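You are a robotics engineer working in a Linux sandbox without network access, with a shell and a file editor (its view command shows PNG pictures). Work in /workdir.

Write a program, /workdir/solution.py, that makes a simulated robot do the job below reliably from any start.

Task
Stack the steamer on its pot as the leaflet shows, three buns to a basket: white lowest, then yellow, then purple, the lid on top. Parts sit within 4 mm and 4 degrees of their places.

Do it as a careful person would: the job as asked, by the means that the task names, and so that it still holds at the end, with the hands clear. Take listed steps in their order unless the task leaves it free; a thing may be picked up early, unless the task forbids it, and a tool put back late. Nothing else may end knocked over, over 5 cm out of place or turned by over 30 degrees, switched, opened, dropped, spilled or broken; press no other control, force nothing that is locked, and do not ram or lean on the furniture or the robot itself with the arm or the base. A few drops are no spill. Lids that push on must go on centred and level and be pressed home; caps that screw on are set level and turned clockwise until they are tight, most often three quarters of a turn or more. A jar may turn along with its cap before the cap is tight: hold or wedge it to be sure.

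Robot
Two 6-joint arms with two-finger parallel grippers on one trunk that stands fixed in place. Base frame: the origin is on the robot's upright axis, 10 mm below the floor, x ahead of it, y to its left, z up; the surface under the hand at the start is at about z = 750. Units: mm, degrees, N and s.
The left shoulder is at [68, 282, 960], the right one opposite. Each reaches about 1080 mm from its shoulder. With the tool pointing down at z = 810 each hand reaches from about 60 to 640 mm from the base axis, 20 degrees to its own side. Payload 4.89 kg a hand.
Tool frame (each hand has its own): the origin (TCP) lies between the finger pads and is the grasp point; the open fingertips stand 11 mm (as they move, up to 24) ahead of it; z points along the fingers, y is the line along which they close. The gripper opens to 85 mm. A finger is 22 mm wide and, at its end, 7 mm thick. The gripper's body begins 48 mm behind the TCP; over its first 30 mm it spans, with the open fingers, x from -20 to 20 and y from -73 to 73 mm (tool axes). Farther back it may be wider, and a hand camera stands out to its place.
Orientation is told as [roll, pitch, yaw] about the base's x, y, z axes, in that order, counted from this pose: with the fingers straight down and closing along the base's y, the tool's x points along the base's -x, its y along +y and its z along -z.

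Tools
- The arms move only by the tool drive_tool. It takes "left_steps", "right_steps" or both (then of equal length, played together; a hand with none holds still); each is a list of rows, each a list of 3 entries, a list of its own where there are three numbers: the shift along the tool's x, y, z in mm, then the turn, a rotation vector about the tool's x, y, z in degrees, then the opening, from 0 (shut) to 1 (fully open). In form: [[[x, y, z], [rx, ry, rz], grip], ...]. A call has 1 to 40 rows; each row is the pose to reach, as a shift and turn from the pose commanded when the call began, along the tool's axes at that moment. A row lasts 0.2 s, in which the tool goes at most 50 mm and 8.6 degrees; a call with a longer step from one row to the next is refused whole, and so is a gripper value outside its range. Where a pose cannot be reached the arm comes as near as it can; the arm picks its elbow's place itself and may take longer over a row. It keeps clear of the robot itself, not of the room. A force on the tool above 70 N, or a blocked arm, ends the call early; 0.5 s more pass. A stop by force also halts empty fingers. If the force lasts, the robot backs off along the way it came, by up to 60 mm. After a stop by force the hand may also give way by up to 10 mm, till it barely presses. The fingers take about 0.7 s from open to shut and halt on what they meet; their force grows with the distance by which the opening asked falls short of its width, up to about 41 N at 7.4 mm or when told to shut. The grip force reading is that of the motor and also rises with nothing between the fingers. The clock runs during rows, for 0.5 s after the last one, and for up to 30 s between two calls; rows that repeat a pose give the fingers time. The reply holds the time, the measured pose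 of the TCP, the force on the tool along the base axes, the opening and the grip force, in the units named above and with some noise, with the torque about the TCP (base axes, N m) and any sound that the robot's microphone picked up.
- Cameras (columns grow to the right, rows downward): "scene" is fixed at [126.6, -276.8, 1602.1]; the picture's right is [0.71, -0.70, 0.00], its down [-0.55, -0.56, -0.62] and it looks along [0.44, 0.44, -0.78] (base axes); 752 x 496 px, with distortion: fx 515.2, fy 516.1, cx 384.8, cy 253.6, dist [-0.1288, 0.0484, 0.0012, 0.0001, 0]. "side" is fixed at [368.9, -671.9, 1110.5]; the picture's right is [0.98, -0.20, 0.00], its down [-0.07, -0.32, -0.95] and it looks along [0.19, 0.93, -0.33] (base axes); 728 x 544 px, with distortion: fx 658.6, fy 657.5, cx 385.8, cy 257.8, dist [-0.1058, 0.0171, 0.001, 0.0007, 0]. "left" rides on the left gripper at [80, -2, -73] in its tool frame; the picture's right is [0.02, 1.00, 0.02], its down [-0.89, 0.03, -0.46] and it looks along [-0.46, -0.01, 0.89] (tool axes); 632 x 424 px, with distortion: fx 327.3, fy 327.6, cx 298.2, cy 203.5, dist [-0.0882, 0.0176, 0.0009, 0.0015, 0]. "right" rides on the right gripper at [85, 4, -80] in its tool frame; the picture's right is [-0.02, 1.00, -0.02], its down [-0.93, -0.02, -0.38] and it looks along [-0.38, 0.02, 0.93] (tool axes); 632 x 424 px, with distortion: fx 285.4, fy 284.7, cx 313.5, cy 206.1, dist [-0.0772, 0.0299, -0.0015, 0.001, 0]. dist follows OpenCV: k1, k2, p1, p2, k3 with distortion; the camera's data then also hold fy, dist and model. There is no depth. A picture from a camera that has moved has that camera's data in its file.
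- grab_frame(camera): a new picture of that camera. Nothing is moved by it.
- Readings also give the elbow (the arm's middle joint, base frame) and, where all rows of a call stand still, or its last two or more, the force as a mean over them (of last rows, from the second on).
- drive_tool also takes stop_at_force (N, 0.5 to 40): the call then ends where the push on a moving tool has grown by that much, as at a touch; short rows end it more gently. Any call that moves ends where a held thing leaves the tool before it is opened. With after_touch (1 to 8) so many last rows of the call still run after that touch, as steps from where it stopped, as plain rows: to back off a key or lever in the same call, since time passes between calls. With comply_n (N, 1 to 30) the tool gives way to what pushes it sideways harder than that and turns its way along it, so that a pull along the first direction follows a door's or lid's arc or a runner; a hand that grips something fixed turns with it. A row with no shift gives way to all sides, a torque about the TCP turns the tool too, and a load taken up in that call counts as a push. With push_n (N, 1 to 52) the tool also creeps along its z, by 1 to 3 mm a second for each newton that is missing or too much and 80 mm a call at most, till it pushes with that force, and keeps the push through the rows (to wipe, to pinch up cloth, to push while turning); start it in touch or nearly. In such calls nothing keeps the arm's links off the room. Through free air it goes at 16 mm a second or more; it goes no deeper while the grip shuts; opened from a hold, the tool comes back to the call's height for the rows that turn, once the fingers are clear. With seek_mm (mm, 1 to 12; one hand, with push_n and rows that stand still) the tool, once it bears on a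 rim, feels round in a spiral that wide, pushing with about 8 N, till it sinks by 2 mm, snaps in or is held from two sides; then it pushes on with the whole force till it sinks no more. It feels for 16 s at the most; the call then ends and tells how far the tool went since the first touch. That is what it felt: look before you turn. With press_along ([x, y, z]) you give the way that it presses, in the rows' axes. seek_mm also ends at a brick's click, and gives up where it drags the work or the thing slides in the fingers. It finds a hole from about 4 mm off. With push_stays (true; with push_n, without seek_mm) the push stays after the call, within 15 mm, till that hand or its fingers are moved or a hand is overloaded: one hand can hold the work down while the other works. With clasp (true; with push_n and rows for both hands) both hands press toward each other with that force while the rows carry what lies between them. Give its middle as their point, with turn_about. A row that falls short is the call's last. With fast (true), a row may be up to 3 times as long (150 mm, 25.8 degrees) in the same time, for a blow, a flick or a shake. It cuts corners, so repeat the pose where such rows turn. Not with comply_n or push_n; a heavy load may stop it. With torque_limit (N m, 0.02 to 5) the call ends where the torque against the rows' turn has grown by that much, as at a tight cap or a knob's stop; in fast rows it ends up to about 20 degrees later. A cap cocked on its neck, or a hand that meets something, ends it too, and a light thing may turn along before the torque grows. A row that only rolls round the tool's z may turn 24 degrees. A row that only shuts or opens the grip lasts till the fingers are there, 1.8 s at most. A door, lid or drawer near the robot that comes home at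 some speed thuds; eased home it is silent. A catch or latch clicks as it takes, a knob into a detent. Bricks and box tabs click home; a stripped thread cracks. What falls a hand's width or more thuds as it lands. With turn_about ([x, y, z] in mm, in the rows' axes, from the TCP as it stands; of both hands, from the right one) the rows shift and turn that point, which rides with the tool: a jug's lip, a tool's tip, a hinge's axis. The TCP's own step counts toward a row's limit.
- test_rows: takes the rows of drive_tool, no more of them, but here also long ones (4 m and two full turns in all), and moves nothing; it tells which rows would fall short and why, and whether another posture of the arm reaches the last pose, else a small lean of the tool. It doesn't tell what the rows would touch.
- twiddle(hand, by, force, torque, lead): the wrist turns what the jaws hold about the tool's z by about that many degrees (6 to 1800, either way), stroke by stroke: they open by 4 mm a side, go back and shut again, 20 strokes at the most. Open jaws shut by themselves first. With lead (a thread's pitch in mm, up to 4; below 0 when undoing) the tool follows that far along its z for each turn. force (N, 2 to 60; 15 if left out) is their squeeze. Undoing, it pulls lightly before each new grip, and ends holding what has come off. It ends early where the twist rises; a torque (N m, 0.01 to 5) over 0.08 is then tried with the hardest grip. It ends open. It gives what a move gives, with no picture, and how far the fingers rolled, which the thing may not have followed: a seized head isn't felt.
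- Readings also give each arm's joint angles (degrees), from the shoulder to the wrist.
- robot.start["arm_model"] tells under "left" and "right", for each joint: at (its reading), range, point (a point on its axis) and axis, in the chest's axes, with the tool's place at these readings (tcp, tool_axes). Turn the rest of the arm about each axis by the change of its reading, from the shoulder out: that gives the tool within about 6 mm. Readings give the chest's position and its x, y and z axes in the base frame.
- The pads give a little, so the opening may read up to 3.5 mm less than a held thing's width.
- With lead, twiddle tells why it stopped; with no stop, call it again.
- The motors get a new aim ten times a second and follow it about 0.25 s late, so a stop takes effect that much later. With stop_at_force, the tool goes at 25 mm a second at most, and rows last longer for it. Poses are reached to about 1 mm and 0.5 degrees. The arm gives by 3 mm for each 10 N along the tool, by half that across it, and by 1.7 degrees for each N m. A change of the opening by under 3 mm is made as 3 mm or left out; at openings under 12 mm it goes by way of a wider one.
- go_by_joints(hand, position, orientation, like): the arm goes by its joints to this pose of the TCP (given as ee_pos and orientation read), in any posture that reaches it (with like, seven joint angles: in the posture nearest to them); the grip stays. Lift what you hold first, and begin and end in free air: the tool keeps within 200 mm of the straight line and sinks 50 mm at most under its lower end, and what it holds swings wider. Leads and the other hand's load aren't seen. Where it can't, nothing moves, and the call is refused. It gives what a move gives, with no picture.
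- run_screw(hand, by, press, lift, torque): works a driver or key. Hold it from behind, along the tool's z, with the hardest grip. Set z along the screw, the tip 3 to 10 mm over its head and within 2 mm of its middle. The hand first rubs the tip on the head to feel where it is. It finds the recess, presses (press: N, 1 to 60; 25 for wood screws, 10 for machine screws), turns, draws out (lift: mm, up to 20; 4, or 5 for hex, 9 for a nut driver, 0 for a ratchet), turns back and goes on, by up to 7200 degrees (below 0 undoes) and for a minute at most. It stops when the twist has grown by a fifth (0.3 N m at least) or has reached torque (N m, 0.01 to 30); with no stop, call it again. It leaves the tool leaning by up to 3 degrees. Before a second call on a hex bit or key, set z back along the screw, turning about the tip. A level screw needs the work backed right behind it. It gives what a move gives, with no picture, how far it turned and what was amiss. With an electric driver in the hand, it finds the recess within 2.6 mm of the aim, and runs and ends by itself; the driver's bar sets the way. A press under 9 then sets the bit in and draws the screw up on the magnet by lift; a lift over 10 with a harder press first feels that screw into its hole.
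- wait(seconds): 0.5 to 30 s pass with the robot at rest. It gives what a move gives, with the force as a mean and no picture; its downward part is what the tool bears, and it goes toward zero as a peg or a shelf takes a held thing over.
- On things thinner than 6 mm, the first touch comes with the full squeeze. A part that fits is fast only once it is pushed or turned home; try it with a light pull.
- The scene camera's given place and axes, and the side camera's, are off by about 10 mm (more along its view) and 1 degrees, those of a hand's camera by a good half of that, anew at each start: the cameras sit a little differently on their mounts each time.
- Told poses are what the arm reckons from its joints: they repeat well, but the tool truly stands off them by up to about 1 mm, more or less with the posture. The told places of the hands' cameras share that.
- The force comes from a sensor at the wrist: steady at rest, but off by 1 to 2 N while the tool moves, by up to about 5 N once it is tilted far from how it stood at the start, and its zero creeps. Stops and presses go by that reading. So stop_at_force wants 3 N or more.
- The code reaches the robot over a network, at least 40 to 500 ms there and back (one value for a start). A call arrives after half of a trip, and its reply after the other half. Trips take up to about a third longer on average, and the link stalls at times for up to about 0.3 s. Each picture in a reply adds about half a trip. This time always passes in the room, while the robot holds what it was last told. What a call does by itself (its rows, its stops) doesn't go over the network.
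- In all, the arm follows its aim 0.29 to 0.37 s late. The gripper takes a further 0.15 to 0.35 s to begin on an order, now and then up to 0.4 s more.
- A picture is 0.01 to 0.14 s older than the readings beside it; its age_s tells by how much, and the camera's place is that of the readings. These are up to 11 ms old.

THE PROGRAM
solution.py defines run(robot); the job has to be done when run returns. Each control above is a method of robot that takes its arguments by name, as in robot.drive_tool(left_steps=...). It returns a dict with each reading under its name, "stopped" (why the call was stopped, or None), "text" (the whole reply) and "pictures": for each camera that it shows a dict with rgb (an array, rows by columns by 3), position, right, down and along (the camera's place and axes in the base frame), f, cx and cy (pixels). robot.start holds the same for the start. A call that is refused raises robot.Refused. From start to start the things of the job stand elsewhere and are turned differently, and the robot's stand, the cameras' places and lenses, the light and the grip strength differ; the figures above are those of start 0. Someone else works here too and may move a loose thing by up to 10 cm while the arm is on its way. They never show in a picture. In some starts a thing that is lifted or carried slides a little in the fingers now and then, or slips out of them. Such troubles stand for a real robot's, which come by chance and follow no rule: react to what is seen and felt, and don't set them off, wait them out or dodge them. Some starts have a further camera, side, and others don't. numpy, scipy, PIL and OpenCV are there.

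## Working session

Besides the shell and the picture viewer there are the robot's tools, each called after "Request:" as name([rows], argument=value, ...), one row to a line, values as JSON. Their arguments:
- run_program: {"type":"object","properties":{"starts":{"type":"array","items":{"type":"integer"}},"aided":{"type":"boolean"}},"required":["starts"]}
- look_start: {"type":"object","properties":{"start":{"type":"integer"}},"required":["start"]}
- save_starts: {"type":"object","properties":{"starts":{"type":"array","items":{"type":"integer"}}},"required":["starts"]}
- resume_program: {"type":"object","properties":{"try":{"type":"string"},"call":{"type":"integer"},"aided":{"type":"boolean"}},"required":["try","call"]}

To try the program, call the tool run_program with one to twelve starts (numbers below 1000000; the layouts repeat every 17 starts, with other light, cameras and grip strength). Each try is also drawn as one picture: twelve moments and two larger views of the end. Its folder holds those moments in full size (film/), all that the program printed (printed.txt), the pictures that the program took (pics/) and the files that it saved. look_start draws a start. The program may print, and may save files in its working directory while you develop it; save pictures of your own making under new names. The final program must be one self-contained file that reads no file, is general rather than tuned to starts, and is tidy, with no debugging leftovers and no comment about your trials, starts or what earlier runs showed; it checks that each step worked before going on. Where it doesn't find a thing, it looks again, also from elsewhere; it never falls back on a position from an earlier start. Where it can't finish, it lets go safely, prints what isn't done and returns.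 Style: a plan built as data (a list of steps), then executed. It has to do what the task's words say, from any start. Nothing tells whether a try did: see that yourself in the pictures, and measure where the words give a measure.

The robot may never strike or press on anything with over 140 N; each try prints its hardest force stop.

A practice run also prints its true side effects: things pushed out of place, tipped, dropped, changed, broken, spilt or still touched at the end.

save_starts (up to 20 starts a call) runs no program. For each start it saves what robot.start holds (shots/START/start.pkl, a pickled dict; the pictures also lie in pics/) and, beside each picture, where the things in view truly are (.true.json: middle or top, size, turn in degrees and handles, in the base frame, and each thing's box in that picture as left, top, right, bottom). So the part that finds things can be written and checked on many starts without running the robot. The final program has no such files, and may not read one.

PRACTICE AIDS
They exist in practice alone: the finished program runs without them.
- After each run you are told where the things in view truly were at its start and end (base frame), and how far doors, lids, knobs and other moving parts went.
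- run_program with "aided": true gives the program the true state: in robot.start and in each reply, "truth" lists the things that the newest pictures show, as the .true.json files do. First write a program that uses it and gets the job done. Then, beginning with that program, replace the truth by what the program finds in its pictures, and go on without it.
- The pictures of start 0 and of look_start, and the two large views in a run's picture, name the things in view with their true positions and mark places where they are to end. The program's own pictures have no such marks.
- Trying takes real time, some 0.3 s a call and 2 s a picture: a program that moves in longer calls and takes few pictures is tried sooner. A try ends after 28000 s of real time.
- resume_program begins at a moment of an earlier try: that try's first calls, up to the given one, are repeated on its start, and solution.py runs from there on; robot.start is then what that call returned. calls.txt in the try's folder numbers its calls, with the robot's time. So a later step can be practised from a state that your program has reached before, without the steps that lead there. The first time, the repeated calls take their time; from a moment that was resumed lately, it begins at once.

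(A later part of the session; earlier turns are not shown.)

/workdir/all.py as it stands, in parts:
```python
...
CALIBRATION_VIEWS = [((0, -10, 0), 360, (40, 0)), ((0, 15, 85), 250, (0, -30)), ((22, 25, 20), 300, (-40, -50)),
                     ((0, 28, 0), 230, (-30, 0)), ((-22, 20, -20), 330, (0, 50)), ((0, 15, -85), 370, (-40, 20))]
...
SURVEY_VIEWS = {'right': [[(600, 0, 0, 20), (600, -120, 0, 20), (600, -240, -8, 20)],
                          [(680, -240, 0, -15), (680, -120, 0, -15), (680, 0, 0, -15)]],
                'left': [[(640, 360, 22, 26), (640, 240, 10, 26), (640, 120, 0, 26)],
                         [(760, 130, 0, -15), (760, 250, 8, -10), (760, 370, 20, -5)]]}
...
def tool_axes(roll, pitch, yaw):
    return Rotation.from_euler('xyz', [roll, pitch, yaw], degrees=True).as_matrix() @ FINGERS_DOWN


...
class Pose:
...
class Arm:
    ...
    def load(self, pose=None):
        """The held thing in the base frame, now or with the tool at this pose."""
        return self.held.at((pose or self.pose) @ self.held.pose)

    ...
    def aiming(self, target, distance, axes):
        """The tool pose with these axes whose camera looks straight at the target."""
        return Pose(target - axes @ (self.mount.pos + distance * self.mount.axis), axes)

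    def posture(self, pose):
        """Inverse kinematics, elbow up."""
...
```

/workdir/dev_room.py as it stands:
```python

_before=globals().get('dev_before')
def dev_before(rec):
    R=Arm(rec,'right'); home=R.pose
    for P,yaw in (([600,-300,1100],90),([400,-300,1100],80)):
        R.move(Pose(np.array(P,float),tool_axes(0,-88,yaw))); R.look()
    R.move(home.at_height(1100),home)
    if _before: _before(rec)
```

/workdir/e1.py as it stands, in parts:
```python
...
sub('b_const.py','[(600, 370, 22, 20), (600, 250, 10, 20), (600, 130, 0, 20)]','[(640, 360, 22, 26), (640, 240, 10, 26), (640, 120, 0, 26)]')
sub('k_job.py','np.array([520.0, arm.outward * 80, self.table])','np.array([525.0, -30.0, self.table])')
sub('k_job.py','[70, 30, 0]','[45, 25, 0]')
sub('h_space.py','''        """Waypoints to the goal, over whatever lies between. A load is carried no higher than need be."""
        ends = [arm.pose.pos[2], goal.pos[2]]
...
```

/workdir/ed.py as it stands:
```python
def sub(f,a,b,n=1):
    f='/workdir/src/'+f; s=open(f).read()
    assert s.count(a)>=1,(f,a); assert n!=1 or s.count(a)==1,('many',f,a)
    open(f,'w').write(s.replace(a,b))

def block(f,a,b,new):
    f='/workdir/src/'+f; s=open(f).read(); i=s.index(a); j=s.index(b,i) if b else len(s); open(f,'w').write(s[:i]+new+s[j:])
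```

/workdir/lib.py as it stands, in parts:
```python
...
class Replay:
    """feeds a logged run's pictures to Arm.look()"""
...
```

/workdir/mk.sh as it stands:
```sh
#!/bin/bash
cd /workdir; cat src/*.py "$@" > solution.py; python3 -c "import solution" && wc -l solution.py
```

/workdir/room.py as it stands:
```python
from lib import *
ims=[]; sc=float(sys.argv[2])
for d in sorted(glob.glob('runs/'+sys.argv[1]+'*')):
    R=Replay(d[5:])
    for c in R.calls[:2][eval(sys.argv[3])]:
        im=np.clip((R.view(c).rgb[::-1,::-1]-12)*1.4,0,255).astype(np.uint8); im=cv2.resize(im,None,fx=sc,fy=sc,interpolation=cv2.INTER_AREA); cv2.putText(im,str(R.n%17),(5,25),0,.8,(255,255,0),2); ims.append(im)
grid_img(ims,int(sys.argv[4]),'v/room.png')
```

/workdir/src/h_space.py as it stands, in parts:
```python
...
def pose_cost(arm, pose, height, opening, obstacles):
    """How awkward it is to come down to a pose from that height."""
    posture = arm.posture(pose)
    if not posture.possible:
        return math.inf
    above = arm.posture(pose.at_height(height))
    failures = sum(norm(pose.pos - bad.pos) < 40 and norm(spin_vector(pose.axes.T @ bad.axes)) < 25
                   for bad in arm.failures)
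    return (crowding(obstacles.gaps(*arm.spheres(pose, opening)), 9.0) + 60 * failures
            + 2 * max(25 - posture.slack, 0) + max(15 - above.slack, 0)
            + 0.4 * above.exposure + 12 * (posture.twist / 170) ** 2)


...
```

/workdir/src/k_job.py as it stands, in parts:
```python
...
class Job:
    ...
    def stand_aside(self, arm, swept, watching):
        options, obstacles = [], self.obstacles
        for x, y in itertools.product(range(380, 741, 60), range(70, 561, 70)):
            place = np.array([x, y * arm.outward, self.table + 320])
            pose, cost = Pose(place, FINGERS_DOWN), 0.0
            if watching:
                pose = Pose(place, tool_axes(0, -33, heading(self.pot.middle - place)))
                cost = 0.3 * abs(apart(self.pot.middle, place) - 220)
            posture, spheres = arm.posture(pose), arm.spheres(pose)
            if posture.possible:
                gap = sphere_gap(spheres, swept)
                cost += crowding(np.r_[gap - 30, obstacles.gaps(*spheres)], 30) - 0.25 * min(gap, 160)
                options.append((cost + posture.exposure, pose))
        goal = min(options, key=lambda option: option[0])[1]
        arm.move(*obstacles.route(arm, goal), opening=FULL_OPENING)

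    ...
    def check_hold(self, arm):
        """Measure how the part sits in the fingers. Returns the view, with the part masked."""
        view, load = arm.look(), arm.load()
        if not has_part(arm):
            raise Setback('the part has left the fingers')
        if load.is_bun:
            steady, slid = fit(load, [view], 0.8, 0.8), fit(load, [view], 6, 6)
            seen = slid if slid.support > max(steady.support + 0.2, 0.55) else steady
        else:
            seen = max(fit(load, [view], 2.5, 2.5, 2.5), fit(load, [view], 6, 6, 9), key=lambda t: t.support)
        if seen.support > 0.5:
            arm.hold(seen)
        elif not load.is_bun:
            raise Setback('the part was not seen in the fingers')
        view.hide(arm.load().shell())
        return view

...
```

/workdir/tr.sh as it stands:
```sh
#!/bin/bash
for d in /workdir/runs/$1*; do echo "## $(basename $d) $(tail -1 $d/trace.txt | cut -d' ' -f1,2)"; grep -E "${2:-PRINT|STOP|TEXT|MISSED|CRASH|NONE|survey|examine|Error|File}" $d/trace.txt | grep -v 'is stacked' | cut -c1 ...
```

```bash
cd /workdir && cat > e2.py <<'E'
from ed import *
sub('h_space.py','0.4 * above.exposure','0.15 * above.exposure')
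sub('k_job.py','options.append((cost + posture.exposure, pose))','options.append((cost + 0.7 * posture.exposure, pose))')
sub('k_job.py','if seen.support > 0.5:','if seen.support > (0.5 if load.is_bun else 0.6):')
E
python3 e2.py;  python3 t13.py 'range(17)' | sed 's/|[wyp][RL][^|]*//g'; for f in runs/014*/trace.txt runs/015*/trace.txt; do sed -n '/lid on tier/,$p' $f | grep ' hold ' ; done | awk -F'[][]' '{print $5}' | awk '{print $1}' | sort | tr '\n' ' '
cat > t31.py <<'E'
from lib import *
R=Replay('015_start108'); a=R.arms['left']; print(a.base)
def show(p):
    q=a.posture(p); print(p.pos.round(),q.joints[0].round(),round(q.exposure),round(q.slack),round(q.twist))
for angles,d,o in CALIBRATION_VIEWS: show(a.aiming(np.array([525,-30,745.])+[*o,0],d,tool_axes(*angles)))
for row in SURVEY_VIEWS['left']:
    for x,y,r,p in row:
        for o in (0,-45): show(Pose(np.array([x+o,y,1090.]),tool_axes(r,p,0)))
a=R.arms['right']
for angles,d,o in CALIBRATION_VIEWS: show(a.aiming(np.array([525,-30,745.])+[*o,0],d,tool_axes(*angles)))
E
python3 t31.py
```

```text
0 5 bL c2 l0 s255 e5 g11|bL c38 l0 s490 e318 g11|bL c10 l0 s223 e72 g11|lL c30 l40 s243 e5 g8
1 4 bL c1 l0 s194 e0 g11|bL c9 l0 s263 e64 g11|bL c8 l0 s112 e56 g11|lL c20 l15 s266 e22 g10
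2 4 bL c1 l0 s133 e0 g11|bL c56 l-42 s33 e0 g4|bL c15 l-12 s76 e31 g11|lL c28 l-40 s76 e0 g8
3 4 bL c11 l0 s193 e60 g11|bL c34 l0 s413 e69 g11|bL c15 l0 s241 e106 g11|lL c45 l40 s227 e120 g9
4 4 bL c2 l0 s61 e0 g11|bL c19 l-24 s64 e0 g10|bL c9 l0 s81 e60 g11|lL c56 l-55 s28 e52 g6
5 4 bL c5 l0 s304 e16 g11|bL c5 l0 s129 e29 g11|bL c36 l0 s480 e294 g11|lL c27 l15 s181 e102 g13
6 4 bL c1 l0 s142 e0 g11|bL c6 l0 s259 e22 g11|bL c2 l0 s111 e13 g11|lL c11 l15 s206 e0 g11
7 4 bL c7 l0 s299 e0 g7|bL c0 l0 s152 e0 g11|bL c26 l24 s233 e64 g10|lL c11 l0 s181 e76 g14
8 4 bL c0 l0 s288 e0 g11|bL c1 l0 s72 e0 g11|bL c8 l0 s258 e54 g11|lL c10 l0 s109 e65 g14
9 4 bL c2 l0 s135 e0 g11|bL c5 l0 s77 e36 g11|bL c8 l0 s247 e51 g11|lL c11 l-15 s96 e0 g10
10 5 bL c1 l0 s130 e0 g11|bL c37 l0 s492 e335 g11|bL c11 l0 s242 e68 g11|lL c21 l30 s236 e0 g10
11 5 bL c32 l24 s314 e51 g10|bL c21 l0 s217 e89 g11|bL c61 l24 s397 e203 g10|lL c38 l30 s181 e100 g8
12 5 bL c22 l24 s311 e18 g10|bL c7 l0 s172 e38 g11|bL c13 l0 s252 e93 g11|lL c48 l48 s256 e92 g7
13 4 bL c1 l0 s283 e0 g11|bL c1 l0 s116 e0 g11|bL c17 l0 s267 e70 g11|lL c10 l0 s145 e67 g13
14 4 bL c0 l0 s58 e0 g11|bL c13 l0 s266 e89 g11|bL c17 l0 s106 e103 g11|lL c14 l15 s242 e15 g12
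15 4 bL c3 l0 s43 e0 g11|bL c5 l0 s95 e23 g11|bL c27 l-33 s64 e18 g8|lL c0 l0 s145 e0 g14
16 3 bL c2 l0 s251 e3 g11|bL c0 l0 s70 e0 g10|bL c3 l0 s260 e21 g11|lL c12 l0 s92 e43 g14
0.93 0.93 0.94 0.95 0.95 0.95 0.95 0.96 0.96 0.96 0.97 0.97 0.97 0.98 0.98 0.98 [ 60.1 420.1 960.2]
[461. -40. 988.] [ 146.  351. 1371.] 0 285 38
[533. -37. 900.] [ 222.  338. 1344.] 0 285 113
[ 555. -142.  928.] [ 372.  192. 1138.] 0 10 49
[551. -35. 871.] [ 319.  290. 1271.] 0 141 24
[579.  84. 965.] [ 257.  376. 1334.] 0 188 -7
[ 476.  -18. 1019.] [ 185.  322. 1354.] 0 192 -46
[ 640.  360. 1090.] [ 260.  415. 1335.] 0 115 1
[ 595.  360. 1090.] [ 216.  416. 1356.] 16 153 1
[ 640.  240. 1090.] [ 285.  391. 1319.] 0 87 7
[ 595.  240. 1090.] [ 241.  396. 1344.] 0 123 7
[ 640.  120. 1090.] [ 311.  361. 1298.] 0 62 12
[ 595.  120. 1090.] [ 267.  368. 1328.] 0 97 13
[ 760.  130. 1090.] [ 255.  374. 1335.] 0 136 13
[ 715.  130. 1090.] [ 216.  380. 1354.] 0 172 14
[ 760.  250. 1090.] [ 246.  401. 1342.] 0 142 6
[ 715.  250. 1090.] [ 204.  404. 1360.] 65 179 6
[ 760.  370. 1090.] [ 250.  420. 1341.] 0 141 0
[ 715.  370. 1090.] [ 207.  420. 1359.] 54 179 0
[428. -15. 968.] [ 108. -385. 1381.] 0 352 -36
[514. -63. 898.] [ 209. -334. 1349.] 0 275 54
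[ 520. -131.  938.] [ 225. -392. 1351.] 0 245 10
[525. -20. 875.] [ 288. -320. 1305.] 0 192 -21
[548. 111. 957.] [ 341. -218. 1208.] 0 36 -51
[ 497.   23. 1015.] [ 149. -374. 1373.] 0 272 -113
```

```bash
cd /workdir && ./mk.sh dev_trace.py dev_room.py
```

```text
1634 solution.py
```

Request:
run_program(starts=[208,209,210,211,212,214,217], aided=true)

```text
start 208: the program ran to its end; ended at 980 s after 438 calls; force stops 0; side effects: none; picture: runs/018_start208/film.png
truly, at the start (base frame, mm): steamer pot middle [818.0, 145.0, 788.0], turned -144.0 degrees; bamboo steamer basket middle [865.0, 309.0, 788.0], turned 15.0 degrees; frozen white bun middle [517.0, 95.0, 765.0], turned 158.0 degrees; frozen white bun middle [555.0, -174.0, 769.0], turned 160.0 degrees; frozen white bun middle [773.0, -88.0, 773.0], turned -174.0 degrees; bamboo steamer basket middle [924.0, 510.0, 788.0], turned -139.0 degrees; frozen yellow bun middle [717.0, -143.0, 773.0], turned -75.0 degrees; frozen yellow bun middle [719.0, -18.0, 773.0], turned -13.0 degrees; frozen yellow bun middle [673.0, -201.0, 773.0], turned 9.0 degrees; bamboo steamer basket middle [1020.0, 222.0, 788.0], turned -56.0 degrees; frozen purple bun middle [511.0, -109.0, 769.0], turned 161.0 degrees; frozen purple bun middle [693.0, -86.0, 773.0], turned 16.0 degrees; frozen purple bun middle [630.0, -55.0, 773.0], turned 178.0 degrees; bamboo steamer lid middle [1124.0, 387.0, 786.0], turned -111.0 degrees; tea towel middle [589.0, -310.0, 773.0], its own corners [[610.0, -232.0, 750.0], [533.0, -270.0, 760.0], [601.0, -387.0, 772.0], [559.0, -355.0, 818.0]], 15% lying open; green bun board middle [681.0, -102.0, 753.0], turned -127.0 degrees
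truly, at the end (base frame, mm): steamer pot middle [818.0, 145.0, 788.0], turned -144.0 degrees; bamboo steamer basket middle [818.0, 146.0, 849.0], turned 36.0 degrees; frozen white bun middle [798.0, 175.0, 849.0], turned 117.0 degrees; frozen white bun middle [803.0, 113.0, 849.0], turned -90.0 degrees; frozen white bun middle [854.0, 149.0, 849.0], turned -78.0 degrees; bamboo steamer basket middle [817.0, 146.0, 954.0], turned -145.0 degrees; frozen yellow bun middle [854.0, 149.0, 902.0], turned -159.0 degrees; frozen yellow bun middle [796.0, 175.0, 902.0], turned -39.0 degrees; frozen yellow bun middle [803.0, 112.0, 902.0], turned -136.0 degrees; bamboo steamer basket middle [818.0, 146.0, 902.0], turned -144.0 degrees; frozen purple bun middle [797.0, 174.0, 954.0], turned 146.0 degrees; frozen purple bun middle [803.0, 113.0, 954.0], turned -171.0 degrees; frozen purple bun middle [853.0, 150.0, 954.0], turned 3.0 degrees; bamboo steamer lid middle [816.0, 146.0, 1004.0], turned -121.0 degrees; green bun board middle [676.0, -103.0, 753.0], turned -125.0 degrees; bun steamer leaflet middle [976.0, -122.0, 882.0], turned -127.0 degrees

start 209: the program ran to its end; ended at 662 s after 344 calls; force stops 0; side effects: none; picture: runs/018_start209/film.png
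truly, at the start (base frame, mm): steamer pot middle [622.0, 191.0, 776.0], turned -88.0 degrees; bamboo steamer basket middle [606.0, 372.0, 774.0], turned 13.0 degrees; frozen white bun middle [428.0, -12.0, 751.0], turned -85.0 degrees; frozen white bun middle [602.0, -71.0, 760.0], turned 37.0 degrees; frozen white bun middle [586.0, -155.0, 760.0], turned 158.0 degrees; bamboo steamer basket middle [498.0, 530.0, 774.0], turned 80.0 degrees; frozen yellow bun middle [766.0, 69.0, 760.0], turned -141.0 degrees; frozen yellow bun middle [655.0, -158.0, 760.0], turned 160.0 degrees; frozen yellow bun middle [724.0, -141.0, 760.0], turned 139.0 degrees; bamboo steamer basket middle [789.0, 411.0, 774.0], turned -8.0 degrees; frozen purple bun middle [735.0, -83.0, 760.0], turned -84.0 degrees; frozen purple bun middle [664.0, -40.0, 760.0], turned 159.0 degrees; frozen purple bun middle [703.0, 56.0, 760.0], turned 114.0 degrees; bamboo steamer lid middle [739.0, 609.0, 772.0], turned -134.0 degrees; green basket board middle [677.0, 485.0, 738.0], turned -78.0 degrees; green bun board middle [668.0, -55.0, 738.0], turned -90.0 degrees
truly, at the end (base frame, mm): steamer pot middle [622.0, 191.0, 776.0], turned -88.0 degrees; bamboo steamer basket middle [621.0, 191.0, 842.0], turned -88.0 degrees; frozen white bun middle [583.0, 189.0, 842.0], turned -113.0 degrees; frozen white bun middle [640.0, 225.0, 842.0], turned 85.0 degrees; frozen white bun middle [643.0, 159.0, 842.0], turned -96.0 degrees; bamboo steamer basket middle [624.0, 192.0, 954.0], turned 93.0 degrees; frozen yellow bun middle [584.0, 188.0, 898.0], turned 72.0 degrees; frozen yellow bun middle [644.0, 158.0, 898.0], turned -47.0 degrees; frozen yellow bun middle [641.0, 227.0, 898.0], turned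 156.0 degrees; bamboo steamer basket middle [623.0, 191.0, 898.0], turned -89.0 degrees; frozen purple bun middle [644.0, 160.0, 954.0], turned 39.0 degrees; frozen purple bun middle [584.0, 191.0, 954.0], turned 146.0 degrees; frozen purple bun middle [641.0, 227.0, 954.0], turned 133.0 degrees; bamboo steamer lid middle [623.0, 190.0, 1008.0], turned -107.0 degrees; green bun board middle [668.0, -55.0, 738.0], turned -90.0 degrees; bun steamer leaflet middle [938.0, 75.0, 866.0], turned -91.0 degrees

start 210: the program ran to its end; ended at 827 s after 415 calls; force stops 0; side effects: none; picture: runs/018_start210/film.png
truly, at the start (base frame, mm): steamer pot middle [654.0, 19.0, 785.0], turned -114.0 degrees; bamboo steamer basket middle [870.0, 394.0, 785.0], turned 101.0 degrees; frozen white bun middle [565.0, -102.0, 771.0], turned 19.0 degrees; frozen white bun middle [772.0, -144.0, 771.0], turned -52.0 degrees; frozen white bun middle [634.0, -143.0, 771.0], turned -144.0 degrees; bamboo steamer basket middle [690.0, 415.0, 785.0], turned 38.0 degrees; frozen yellow bun middle [645.0, -216.0, 771.0], turned -49.0 degrees; frozen yellow bun middle [751.0, -220.0, 771.0], turned 31.0 degrees; frozen yellow bun middle [544.0, -245.0, 771.0], turned 34.0 degrees; bamboo steamer basket middle [872.0, 213.0, 785.0], turned -21.0 degrees; frozen purple bun middle [529.0, -307.0, 771.0], turned 119.0 degrees; frozen purple bun middle [730.0, -299.0, 771.0], turned -133.0 degrees; frozen purple bun middle [632.0, -301.0, 771.0], turned -31.0 degrees; bamboo steamer lid middle [676.0, 234.0, 783.0], turned 125.0 degrees; green basket board middle [779.0, 310.0, 750.0], turned -91.0 degrees; green bun board middle [652.0, -203.0, 750.0], turned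 -96.0 degrees
truly, at the end (base frame, mm): steamer pot middle [654.0, 19.0, 785.0], turned -114.0 degrees; bamboo steamer basket middle [654.0, 18.0, 950.0], turned 66.0 degrees; frozen white bun middle [685.0, 41.0, 846.0], turned 70.0 degrees; frozen white bun middle [658.0, -16.0, 846.0], turned 29.0 degrees; frozen white bun middle [622.0, 35.0, 846.0], turned -108.0 degrees; bamboo steamer basket middle [654.0, 18.0, 898.0], turned 66.0 degrees; frozen yellow bun middle [622.0, 33.0, 898.0], turned -28.0 degrees; frozen yellow bun middle [684.0, 40.0, 898.0], turned 66.0 degrees; frozen yellow bun middle [658.0, -18.0, 898.0], turned 70.0 degrees; bamboo steamer basket middle [655.0, 19.0, 846.0], turned -115.0 degrees; frozen purple bun middle [682.0, 40.0, 950.0], turned 140.0 degrees; frozen purple bun middle [658.0, -18.0, 950.0], turned -37.0 degrees; frozen purple bun middle [621.0, 33.0, 950.0], turned -40.0 degrees; bamboo steamer lid middle [655.0, 19.0, 1000.0], turned 101.0 degrees; bun steamer leaflet middle [946.0, -132.0, 879.0], turned -102.0 degrees; green bun board middle [652.0, -203.0, 750.0], turned -96.0 degrees

start 211: the program ran to its end; ended at 703 s after 346 calls; force stops 0; side effects: none; picture: runs/018_start211/film.png
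truly, at the start (base frame, mm): steamer pot middle [632.0, 116.0, 786.0], turned -78.0 degrees; bamboo steamer basket middle [602.0, 323.0, 784.0], turned -139.0 degrees; frozen white bun middle [603.0, -46.0, 768.0], turned -161.0 degrees; frozen white bun middle [774.0, -81.0, 768.0], turned 1.0 degrees; frozen white bun middle [738.0, -139.0, 768.0], turned -15.0 degrees; bamboo steamer basket middle [622.0, 522.0, 784.0], turned -80.0 degrees; frozen yellow bun middle [677.0, -25.0, 768.0], turned -40.0 degrees; frozen yellow bun middle [672.0, -115.0, 768.0], turned -116.0 degrees; frozen yellow bun middle [749.0, -228.0, 768.0], turned -121.0 degrees; bamboo steamer basket middle [781.0, 314.0, 784.0], turned -25.0 degrees; frozen purple bun middle [548.0, -203.0, 768.0], turned 39.0 degrees; frozen purple bun middle [535.0, -93.0, 768.0], turned 33.0 degrees; frozen purple bun middle [651.0, -203.0, 768.0], turned -133.0 degrees; bamboo steamer lid middle [797.0, 492.0, 782.0], turned -95.0 degrees; green bun board middle [654.0, -131.0, 748.0], turned -95.0 degrees; tea towel middle [694.0, -369.0, 768.0], its own corners [[671.0, -292.0, 745.0], [625.0, -364.0, 755.0], [745.0, -428.0, 766.0], [692.0, -423.0, 813.0]], 15% lying open
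truly, at the end (base frame, mm): steamer pot middle [632.0, 116.0, 786.0], turned -78.0 degrees; bamboo steamer basket middle [632.0, 117.0, 851.0], turned 103.0 degrees; frozen white bun middle [644.0, 153.0, 851.0], turned 106.0 degrees; frozen white bun middle [594.0, 109.0, 851.0], turned 42.0 degrees; frozen white bun middle [657.0, 88.0, 851.0], turned 102.0 degrees; bamboo steamer basket middle [633.0, 117.0, 962.0], turned -77.0 degrees; frozen yellow bun middle [644.0, 153.0, 907.0], turned -133.0 degrees; frozen yellow bun middle [594.0, 108.0, 907.0], turned -120.0 degrees; frozen yellow bun middle [657.0, 87.0, 907.0], turned 11.0 degrees; bamboo steamer basket middle [632.0, 116.0, 907.0], turned -78.0 degrees; frozen purple bun middle [658.0, 88.0, 962.0], turned 112.0 degrees; frozen purple bun middle [644.0, 153.0, 962.0], turned -90.0 degrees; frozen purple bun middle [595.0, 110.0, 962.0], turned -136.0 degrees; bamboo steamer lid middle [632.0, 116.0, 1016.0], turned -129.0 degrees; bun steamer leaflet middle [931.0, -1.0, 876.0], turned -95.0 degrees; green bun board middle [654.0, -131.0, 748.0], turned -95.0 degrees

start 212: the program ran to its end; ended at 827 s after 365 calls; force stops 0; side effects: none; picture: runs/018_start212/film.png
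truly, at the start (base frame, mm): steamer pot middle [687.0, 87.0, 782.0], turned -113.0 degrees; bamboo steamer basket middle [682.0, 314.0, 780.0], turned -100.0 degrees; frozen white bun middle [519.0, -67.0, 762.0], turned 63.0 degrees; frozen white bun middle [549.0, -219.0, 766.0], turned -88.0 degrees; frozen white bun middle [517.0, -169.0, 766.0], turned 64.0 degrees; bamboo steamer basket middle [678.0, 499.0, 780.0], turned -53.0 degrees; frozen yellow bun middle [712.0, -228.0, 766.0], turned -88.0 degrees; frozen yellow bun middle [766.0, -142.0, 766.0], turned 48.0 degrees; frozen yellow bun middle [629.0, -253.0, 766.0], turned 34.0 degrees; bamboo steamer basket middle [847.0, 269.0, 780.0], turned -35.0 degrees; frozen purple bun middle [640.0, -186.0, 766.0], turned -104.0 degrees; frozen purple bun middle [613.0, -42.0, 766.0], turned -42.0 degrees; frozen purple bun middle [766.0, -65.0, 766.0], turned 80.0 degrees; bamboo steamer lid middle [872.0, 455.0, 778.0], turned 121.0 degrees; green bun board middle [648.0, -152.0, 745.0], turned -103.0 degrees; tea towel middle [664.0, -399.0, 766.0], its own corners [[652.0, -319.0, 742.0], [596.0, -385.0, 753.0], [706.0, -464.0, 764.0], [654.0, -452.0, 810.0]], 15% lying open
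truly, at the end (base frame, mm): steamer pot middle [688.0, 87.0, 782.0], turned -113.0 degrees; bamboo steamer basket middle [686.0, 86.0, 847.0], turned -113.0 degrees; frozen white bun middle [716.0, 108.0, 847.0], turned 61.0 degrees; frozen white bun middle [690.0, 49.0, 847.0], turned -52.0 degrees; frozen white bun middle [651.0, 101.0, 847.0], turned -50.0 degrees; bamboo steamer basket middle [689.0, 85.0, 956.0], turned -113.0 degrees; frozen yellow bun middle [652.0, 100.0, 901.0], turned -112.0 degrees; frozen yellow bun middle [717.0, 109.0, 901.0], turned 70.0 degrees; frozen yellow bun middle [691.0, 48.0, 901.0], turned 71.0 degrees; bamboo steamer basket middle [687.0, 85.0, 901.0], turned -114.0 degrees; frozen purple bun middle [692.0, 48.0, 956.0], turned -22.0 degrees; frozen purple bun middle [719.0, 107.0, 956.0], turned -38.0 degrees; frozen purple bun middle [653.0, 100.0, 956.0], turned 86.0 degrees; bamboo steamer lid middle [688.0, 87.0, 1009.0], turned 87.0 degrees; bun steamer leaflet middle [945.0, -79.0, 874.0], turned -103.0 degrees; green bun board middle [648.0, -152.0, 745.0], turned -103.0 degrees

start 214: the program ran to its end; ended at 1119 s after 543 calls; force stops 0; side effects: none; picture: runs/018_start214/film.png
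truly, at the start (base frame, mm): steamer pot middle [636.0, 125.0, 786.0], turned -90.0 degrees; bamboo steamer basket middle [773.0, 541.0, 785.0], turned -148.0 degrees; frozen white bun middle [438.0, -48.0, 763.0], turned -82.0 degrees; frozen white bun middle [740.0, -68.0, 771.0], turned -92.0 degrees; frozen white bun middle [522.0, -154.0, 771.0], turned 23.0 degrees; bamboo steamer basket middle [509.0, 542.0, 783.0], turned 105.0 degrees; frozen yellow bun middle [507.0, -101.0, 771.0], turned -63.0 degrees; frozen yellow bun middle [682.0, -223.0, 771.0], turned -1.0 degrees; frozen yellow bun middle [612.0, -167.0, 771.0], turned -115.0 degrees; bamboo steamer basket middle [799.0, 329.0, 785.0], turned -15.0 degrees; frozen purple bun middle [662.0, -17.0, 771.0], turned -10.0 degrees; frozen purple bun middle [503.0, -249.0, 768.0], turned -161.0 degrees; frozen purple bun middle [711.0, -139.0, 771.0], turned 72.0 degrees; bamboo steamer lid middle [607.0, 336.0, 783.0], turned -122.0 degrees; green bun board middle [620.0, -117.0, 751.0], turned -97.0 degrees; tea towel middle [661.0, -361.0, 771.0], its own corners [[640.0, -283.0, 747.0], [592.0, -354.0, 758.0], [709.0, -422.0, 769.0], [657.0, -415.0, 815.0]], 15% lying open
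truly, at the end (base frame, mm): steamer pot middle [636.0, 125.0, 786.0], turned -90.0 degrees; bamboo steamer basket middle [635.0, 124.0, 953.0], turned -89.0 degrees; frozen white bun middle [598.0, 125.0, 848.0], turned -112.0 degrees; frozen white bun middle [654.0, 156.0, 848.0], turned 133.0 degrees; frozen white bun middle [653.0, 93.0, 848.0], turned 72.0 degrees; bamboo steamer basket middle [636.0, 125.0, 901.0], turned 88.0 degrees; frozen yellow bun middle [600.0, 124.0, 901.0], turned -33.0 degrees; frozen yellow bun middle [655.0, 93.0, 901.0], turned 124.0 degrees; frozen yellow bun middle [655.0, 156.0, 901.0], turned 109.0 degrees; bamboo steamer basket middle [636.0, 125.0, 848.0], turned -88.0 degrees; frozen purple bun middle [653.0, 154.0, 953.0], turned -115.0 degrees; frozen purple bun middle [652.0, 93.0, 953.0], turned -83.0 degrees; frozen purple bun middle [599.0, 124.0, 953.0], turned 57.0 degrees; bamboo steamer lid middle [636.0, 125.0, 1004.0], turned -107.0 degrees; green bun board middle [620.0, -117.0, 751.0], turned -97.0 degrees; bun steamer leaflet middle [911.0, -2.0, 879.0], turned -97.0 degrees

start 217: the program ran to its end; ended at 731 s after 368 calls; force stops 0; side effects: none; picture: runs/018_start217/film.png
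truly, at the start (base frame, mm): steamer pot middle [616.0, 98.0, 779.0], turned -105.0 degrees; bamboo steamer basket middle [620.0, 283.0, 777.0], turned 148.0 degrees; frozen white bun middle [636.0, -141.0, 763.0], turned -6.0 degrees; frozen white bun middle [702.0, -263.0, 763.0], turned -111.0 degrees; frozen white bun middle [526.0, -240.0, 763.0], turned 137.0 degrees; bamboo steamer basket middle [639.0, 488.0, 777.0], turned 10.0 degrees; frozen yellow bun middle [523.0, -126.0, 763.0], turned 25.0 degrees; frozen yellow bun middle [695.0, -45.0, 763.0], turned 98.0 degrees; frozen yellow bun middle [609.0, -207.0, 763.0], turned -19.0 degrees; bamboo steamer basket middle [801.0, 274.0, 777.0], turned -30.0 degrees; frozen purple bun middle [608.0, -23.0, 763.0], turned 51.0 degrees; frozen purple bun middle [545.0, -31.0, 763.0], turned 102.0 degrees; frozen purple bun middle [691.0, -177.0, 763.0], turned -12.0 degrees; bamboo steamer lid middle [836.0, 462.0, 775.0], turned -100.0 degrees; tea towel middle [645.0, -390.0, 764.0], its own corners [[629.0, -311.0, 740.0], [576.0, -379.0, 751.0], [690.0, -454.0, 762.0], [638.0, -444.0, 808.0]], 15% lying open; green bun board middle [619.0, -144.0, 743.0], turned -100.0 degrees
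truly, at the end (base frame, mm): steamer pot middle [616.0, 98.0, 779.0], turned -105.0 degrees; bamboo steamer basket middle [616.0, 98.0, 840.0], turned 76.0 degrees; frozen white bun middle [641.0, 124.0, 840.0], turned 159.0 degrees; frozen white bun middle [626.0, 63.0, 840.0], turned -81.0 degrees; frozen white bun middle [581.0, 107.0, 840.0], turned 63.0 degrees; bamboo steamer basket middle [616.0, 99.0, 945.0], turned -104.0 degrees; frozen yellow bun middle [580.0, 108.0, 893.0], turned -19.0 degrees; frozen yellow bun middle [641.0, 125.0, 893.0], turned -53.0 degrees; frozen yellow bun middle [625.0, 64.0, 893.0], turned 71.0 degrees; bamboo steamer basket middle [615.0, 99.0, 893.0], turned -104.0 degrees; frozen purple bun middle [580.0, 108.0, 945.0], turned 125.0 degrees; frozen purple bun middle [642.0, 125.0, 945.0], turned 118.0 degrees; frozen purple bun middle [626.0, 64.0, 945.0], turned 48.0 degrees; bamboo steamer lid middle [617.0, 98.0, 996.0], turned -130.0 degrees; green bun board middle [619.0, -144.0, 743.0], turned -100.0 degrees; bun steamer leaflet middle [917.0, -50.0, 872.0], turned -101.0 degrees
```

```bash
cd /workdir; ./tr.sh 018 'PRINT|STOP|TEXT|MISSED|CRASH|NONE|survey|examine|Error|File' 170 30; python3 room.py 018 0.5 'slice(0,2)' 4
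```

```text
## 018_start208 438 980s
59 116s survey 748.71 1008 [818.1 146.1 749. ] bbblpppwwwyyy 469
207 467s MISSED basket [0.4 0.5 0.7] 0.92 2.72 | err [ 0.1 -0.1 -1.7] tilt 0.8/0 yaw 0.1
380 870s  again lid NONE
380 870s PRINT lid on tier 4: the part is no longer where it was
409 917s  again lid NONE
409 917s survey 748.71 1008 [818.7 145.9 747.4] l 393
## 018_start209 344 662s
59 101s survey 733.90 1075 [622.  190.1 735.5] bbblpppwwwyyy 552
277 534s  again purple NONE
## 018_start210 415 827s
61 110s survey 746.52 997 [653.9  19.8 747.7] bbblpppwwwyyy 495
171 341s MISSED basket [-1.6 -0.3  0.3] 0.90 -2.95 | err [-0.5  0.5  0.8] tilt 0.5/0 yaw 0.1
282 562s PRINT purple bun in basket 3: the fingers closed to 0 mm
312 604s  again lid NONE
312 604s survey 746.52 997 [653.9  19.4 748. ] Plpp 414
366 729s examine purple [ 726. -233.  766.] 0.99 -> 0.87 | err [-0.5  0.4  2.1] tilt 1.0/0
## 018_start211 346 703s
60 106s survey 743.21 1069 [631.9 116.1 744.4] bbblpppwwwyyy 550
## 018_start212 365 827s
60 124s survey 741.04 1053 [687.2  87.5 741.8] bbblpppwwwyyy 420
105 231s MISSED white [-2.6  1.6  0.1] 0.96  | err [-0.  -0.1 -0.7] tilt 0.0/0
## 018_start214 543 1119s
59 102s survey 746.59 1011 [636.2 125.  748.3] bbblpppwwwyyy 441
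84 157s MISSED basket [ 0.1 -0.5  0.6] 0.88 3.00 | err [-0.  -0.7  1.1] tilt 0.5/0 yaw -0.2
90 168s STOP stopped in row 5 (left hand): the held thing left the tool; the commanded pose is now the measured one
91 170s PRINT basket on tier 1: the left hand was stopped: stopped in row 5 (left hand): the held thing left the tool; the commanded pose is now the measured one
121 212s survey 746.59 1011 [635.8 124.8 747.7] bblpppwwwyyy 406
147 277s MISSED white [ 3.4  3.5 -0.7] 0.95  | err [ 1.  -0.4 -0. ] tilt 0.0/0
259 508s STOP stopped in row 7 (right hand): the held thing left the tool; the commanded pose is now the measured one
260 509s PRINT yellow bun in basket 2: the right hand was stopped: stopped in row 7 (right hand): the held thing left the tool; the commanded pose is now the measured one
289 546s  again basket NONE
289 546s survey 746.59 1011 [635.8 124.8 748.1] YYblppp 442
302 584s examine yellow [605. -91. 768.] 0.99 -> 0.85 | err [-0.8  1.4 12.9] tilt 0.0/160
331 644s examine yellow [ 685. -289.  771.] 0.85 -> 0.84 | err [ 0.9 -0.   0.4] tilt 159.4/160
350 692s examine yellow [ 612. -168.  777.] 0.84 -> 0.85 | err [ 0.5 -1.1  2.8] tilt 0.1/0 yaw 0.1
369 741s examine yellow [ 612. -169.  777.] 0.99 -> 0.85 | err [ 0.5 -1.1  2.8] tilt 0.1/0 yaw 0.1
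388 790s examine yellow [ 614. -169.  776.] 0.99 -> 0.85 | err [ 0.5 -1.1  2.8] tilt 0.1/0 yaw 0.1
408 841s examine yellow [ 614. -168.  770.] 0.98 -> 0.85 | err [ 0.5 -1.1  2.8] tilt 0.1/0 yaw 0.1
## 018_start217 368 731s
60 105s survey 739.20 1011 [615.6  99.6 739. ] bbblpppwwwyyy 599
```

View /workdir/v/room.png

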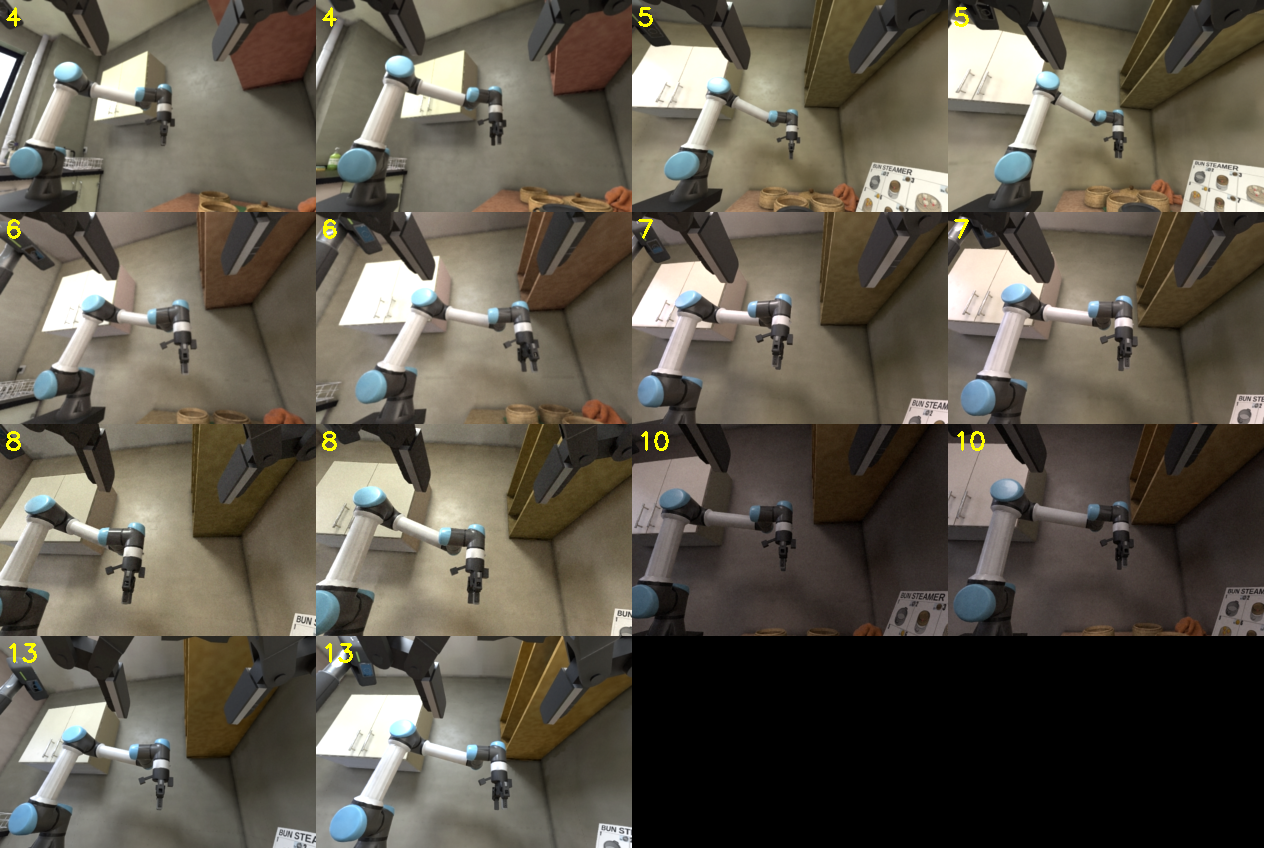

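```bash
cd /workdir && awk '$1>=60 && $1<=150' runs/018_start214/trace.txt | cut -c1-150; echo; awk '$1>=290 && $1<=420' runs/018_start214/trace.txt | grep -v again | cut -c1-150
```

```text
63 117s  again pot [-0.4 -0.2 -0.9] 0.87 | err [-0.2 -0.2  0.9] tilt 0.0/0 yaw -0.2
63 117s ==  basket on tier 1 0.00
63 117s choose [799. 328. 799.] left 1 [ 0.  0. 15.] [  0.   0. -60.]
65 120s  again basket [-0.1  0.1 -0.3] 0.94 | err [ 0.2 -0.5  2. ] tilt 0.1/0 yaw -0.2
65 120s approach [799.2 328.5 799.2] | err [ 0.2 -0.5  2. ] tilt 0.1/0 yaw -0.2
67 125s feel False [ 0.  -0.   0.5] [0.1 0.2 0.1]
68 127s grip 0.00 10.90 36.60 [ 0.  -0.5 -0.7]
70 134s aside right [ 740.  -70. 1067.] 140 0
72 139s hold [ 0.9 -0.1  1.2] [-1.1  0.4  0. ] 0.92 | err [-0.2 -0.3  2.1] tilt 0.9/1 yaw -3.2
73 139s  again pot [ 0.2  0.6 -1.5] 0.93 | err [-0.   0.4 -0.6] tilt 0.0/0 yaw 1.1
75 143s feel False [ 0.1 -0.1 -0.2] [-0.3  0.3  0.1]
76 143s hold [-0.3  0.4  3.8] [ 0.1 -0.3  0. ] 0.96 | err [0.2 0.6 1.4] tilt 0.3/1 yaw -3.1
78 148s feel True [ 0.2 -0.1  9.4] [0.6 0.4 0.6]
79 150s grip 34.10 33.90 0.10 [ 0.2 -0.1  0.2]
84 157s  again basket [ 0.1 -0.5  0.6] 0.88 | err [-0.  -0.7  1.1] tilt 0.5/0 yaw -0.2
84 157s MISSED basket [ 0.1 -0.5  0.6] 0.88 3.00 | err [-0.  -0.7  1.1] tilt 0.5/0 yaw -0.2
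84 157s ==  basket on tier 1 0.00
84 157s choose [636. 124. 861.] left 0 [ -0.  -0. -12.] [  0.   0. -15.]
86 160s  again basket [-0.2  0.1 -0.2] 0.94 | err [-0.3 -0.6  0.9] tilt 0.3/0 yaw -0.2
86 160s approach [635.7 124.4 861. ] | err [-0.3 -0.6  0.9] tilt 0.3/0 yaw -0.2
88 165s feel False [ 0.3  0.  -0.4] [ 0.2  0.3 -0.2]
89 167s grip 0.00 11.50 36.50 [0.1 0.7 0.4]
90 168s STOP stopped in row 5 (left hand): the held thing left the tool; the commanded pose is now the measured one
91 170s PRINT basket on tier 1: the left hand was stopped: stopped in row 5 (left hand): the held thing left the tool; the commanded pose is now the m
92 171s grip 85.00 85.10 0.10 [ 0.1  0.  -0.4]
94 174s grip 8.00 8.10 0.10 [0. 0. 0.]
106 193s aside left [ 740.  280. 1066.] 130 0
113 203s aside right [ 741. -211. 1067.] 209 0
121 212s  again basket [-0.5 -0.7  0.3] 0.86 | err [ 0.3 -0.8  0.8] tilt 0.2/0 yaw -0.1
121 212s survey 746.59 1011 [635.8 124.8 747.7] bblpppwwwyyy 406
125 228s  again basket [-0.4  0.2 -0.1] 0.91 | err [ 0.1 -0.8  0.7] tilt 0.7/0 yaw -0.2
125 228s sits basket [-0.4  0.2 -0.1] 0.91 2.04 | err [ 0.1 -0.8  0.7] tilt 0.7/0 yaw -0.2
125 228s ==  white bun in basket 1 150
125 228s choose [740. -69. 768.] right 26 [ 0. 20. 15.] [  -0.   20. -120.]
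126 231s aside left [ 740.  280. 1066.] 193 0
128 234s  again purple [ 0.2 -0.1  0.1] 0.95 | err [ 0.4 -0.2  1.1] tilt 0.0/0
128 234s  again white [ 0.2 -0.   0.2] 0.95 | err [-0.  -1.1  1. ] tilt 0.0/0
128 234s approach [740.  -69.1 768. ] | err [-0.  -1.1  1. ] tilt 0.0/0
130 239s feel False [ 0.3 -0.1 -0.3] [-0.2 -0.1  0. ]
131 242s grip 0.00 41.70 36.70 [0.  0.1 0.2]
133 245s aside left [ 740.  350. 1067.] 84 21
135 253s hold [ 0.2 -0.4 -0.1] [-0.  0. -0.] 0.90 | err [ 0.1 -0.1  1.3] tilt 0.3/0
135 253s  again basket [0.7 0.5 0.1] 0.90 | err [ 0.6 -0.3  0.8] tilt 0.7/0 yaw -0.0
137 257s feel False [-0.4  0.2  0.3] [-0.7 -0.3 -0.1]
138 257s hold [-6.2 -0.7  4.1] [ 0. -0.  0.] 0.81 | err [-2.2 -3.1 -4.9] tilt 0.4/0
140 263s feel True [ 0.6 -0.4  3.4] [ 0.1 -0.1  1.2]
141 265s grip 49.70 50.40 0.00 [ 0.1  0.  -0.8]
143 269s aside left [ 740.  420. 1067.] 79 44
147 277s  again basket [-0.4 -1.1 -0.1] 0.91 | err [ 0.4 -1.3  0.7] tilt 0.7/0 yaw -0.1
147 277s sits basket [-0.4 -1.1 -0.1] 0.91 2.13 | err [ 0.4 -1.3  0.7] tilt 0.7/0 yaw -0.1
147 277s MISSED white [ 3.4  3.5 -0.7] 0.95  | err [ 1.  -0.4 -0. ] tilt 0.0/0
147 277s ==  white bun in basket 1 150
147 277s choose [657. 159. 844.] right 58 [  -0.   30. -120.] [  -0.   30. -120.]
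149 284s  again white [-0.1  0.3  0.3] 0.86 | err [ 0.9 -0.1  0.3] tilt 0.0/0
149 284s approach [656.9 158.9 844.3] | err [ 0.9 -0.1  0.3] tilt 0.0/0

293 562s sits basket [-0.3  0.2  0.2] 0.91 -2.05 | err [-0.7 -0.2  1. ] tilt 0.1/0 yaw -0.2
293 562s sits yellow [ 0.1 -0.2  1. ] 0.98  | err [-0.3  0.1  2. ] tilt 0.0/0
293 562s ==  yellow bun in basket 2 270
294 565s aside left [ 740.  280. 1066.] 202 0
302 584s examine yellow [605. -91. 768.] 0.99 -> 0.85 | err [-0.8  1.4 12.9] tilt 0.0/160
302 584s choose [605. -92. 767.] right 17 [  0.  20. -30.] [ 0. 20. -0.]
304 590s approach [604.8 -91.5 767.6] | err [-0.2 -0.5  0.6] tilt 0.0/0
306 595s feel False [ 0.2 -0.2 -0. ] [ 0.3 -0.5  0.3]
307 597s grip 0.00 42.80 37.00 [ 0.   0.3 -0.3]
309 602s aside left [ 739.  420. 1066.] 156 44
311 606s hold [-0.4 -0.4 -0.2] [-0. -0. -0.] 0.74 | err [-0.  -0.5  0.7] tilt 0.2/0
313 610s feel False [ 0.3 -0.2 -0.8] [-0.1  0.2  0. ]
314 610s hold [ 0.2 -0.3  0.2] [-0. -0. -0.] 0.87 | err [ 0.1 -0.9  0.8] tilt 0.1/0
316 615s feel True [ 0.3 -0.3  8.7] [-0.3  0.2  0.7]
317 617s grip 50.80 51.20 0.10 [ 0.2 -0.2 -0.3]
322 624s sits basket [ 0.1 -0.1 -0. ] 0.91 -2.08 | err [-0.3 -0.5  0.6] tilt 0.5/0 yaw -0.3
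322 624s sits yellow [ 0.5 -0.3  0.3] 0.95  | err [ 0.4 -0.4  0.9] tilt 0.0/0
322 624s sits yellow [ 0.2  0.  -0.4] 0.91  | err [ 0.4 -0.4  0.2] tilt 0.0/0
322 624s ==  yellow bun in basket 2 30
331 644s examine yellow [ 685. -289.  771.] 0.85 -> 0.84 | err [ 0.9 -0.   0.4] tilt 159.4/160
331 644s choose [ 686. -289.  766.] right 205 [ 0. 45. 60.] [  0. -30.  15.]
333 650s approach [ 686.  -288.7  766.3] | err [0.9 0.2 0.5] tilt 159.4/160
335 654s feel False [-0.9  0.   1. ] [0.2 0.1 0.1]
336 657s grip 0.00 42.80 37.20 [0.2 0.  0. ]
339 668s feel False [ 0.2  0.4 -1. ] [-0.2  0.5  0.6]
340 670s feel True [ 0.5  0.5 27.3] [ 0.  -0.2  0.2]
341 672s grip 50.30 50.70 0.20 [-0.2  0.1  0.1]
342 674s ==  yellow bun in basket 2 30
350 692s examine yellow [ 612. -168.  777.] 0.84 -> 0.85 | err [ 0.5 -1.1  2.8] tilt 0.1/0 yaw 0.1
350 692s choose [ 639. -165.  774.] right 162 [  0. -15.  60.] [  0.  45. -60.]
352 699s approach [ 639.2 -165.4  774.4] | err [ 0.1 -1.5  0.6] tilt 158.5/160
354 703s feel False [0.  0.2 0.3] [ 0.3 -0.6  0.1]
355 705s grip 0.00 43.10 37.00 [-0.2  0.1  2.5]
358 717s feel False [-0.6 -0.1  0.7] [ 0.4 -0.1  0.1]
359 720s feel True [-0.3 -0.2 26.4] [-0.2 -0.3  1.2]
360 722s grip 51.10 51.20 0.10 [ 0.  -0.1 -0.9]
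361 724s ==  yellow bun in basket 2 30
369 741s examine yellow [ 612. -169.  777.] 0.99 -> 0.85 | err [ 0.5 -1.1  2.8] tilt 0.1/0 yaw 0.1
369 741s choose [ 600. -136.  774.] right 153 [ 0.  0. 90.] [ -0.  60. -30.]
371 746s approach [ 599.7 -135.7  774.1] | err [ 0.7 -1.2  0.4] tilt 158.6/160
373 751s feel False [-0.4  0.   0.1] [0.2 0.  0.4]
374 753s grip 0.00 42.30 36.40 [-0.5  0.1 -0.1]
377 765s feel False [-0.2  0.2  0.5] [ 0.1 -0.4  0.4]
378 768s feel True [ 0.   0.4 24.8] [0.2 0.  0.7]
379 770s grip 50.30 50.40 0.10 [ 0.2  0.  -0.4]
380 772s ==  yellow bun in basket 2 30
388 790s examine yellow [ 614. -169.  776.] 0.99 -> 0.85 | err [ 0.5 -1.1  2.8] tilt 0.1/0 yaw 0.1
388 790s choose [ 615. -171.  774.] right 42 [  0. -30. -30.] [ -0.  60. -30.]
391 799s approach [ 614.4 -170.6  774.9] | err [ 0.1 -0.5  0.5] tilt 96.2/97
393 804s feel False [ 0.2 -0.4  0.3] [-0.1  0.   0.1]
394 806s grip 0.00 41.70 36.80 [0.  0.1 0.6]
397 816s feel False [-0.2  0.5 -0.7] [-0.1 -0.2  0.1]
398 819s feel True [ 0.1  0.3 19.6] [0.2 0.2 0.5]
399 821s grip 49.70 50.40 0.10 [ 0.3  0.3 -0.4]
400 823s ==  yellow bun in basket 2 30
408 841s examine yellow [ 614. -168.  770.] 0.98 -> 0.85 | err [ 0.5 -1.1  2.8] tilt 0.1/0 yaw 0.1
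408 841s choose [ 614. -168.  767.] right 19 [-0. 20. 11.] [ -0.  20. 120.]
410 848s approach [ 613.8 -167.8  767.4] | err [-0.2 -0.8  0.4] tilt 0.0/0
412 853s feel False [ 0.1 -0.3  0.3] [-0.5  0.   0.2]
413 854s grip 0.00 42.80 36.90 [ 0.1 -0.2 -0.5]
416 864s hold [-0.2 -0.2 -0.3] [-0. -0. -0.] 0.61 | err [1.3 0.4 0.3] tilt 0.2/0
418 868s feel False [0.3 0.3 0.1] [0.2 0.5 0.1]
419 868s hold [-0.   0.3 -0.1] [-0. -0. -0.] 0.77 | err [0.7 0.2 0.4] tilt 0.3/0
```

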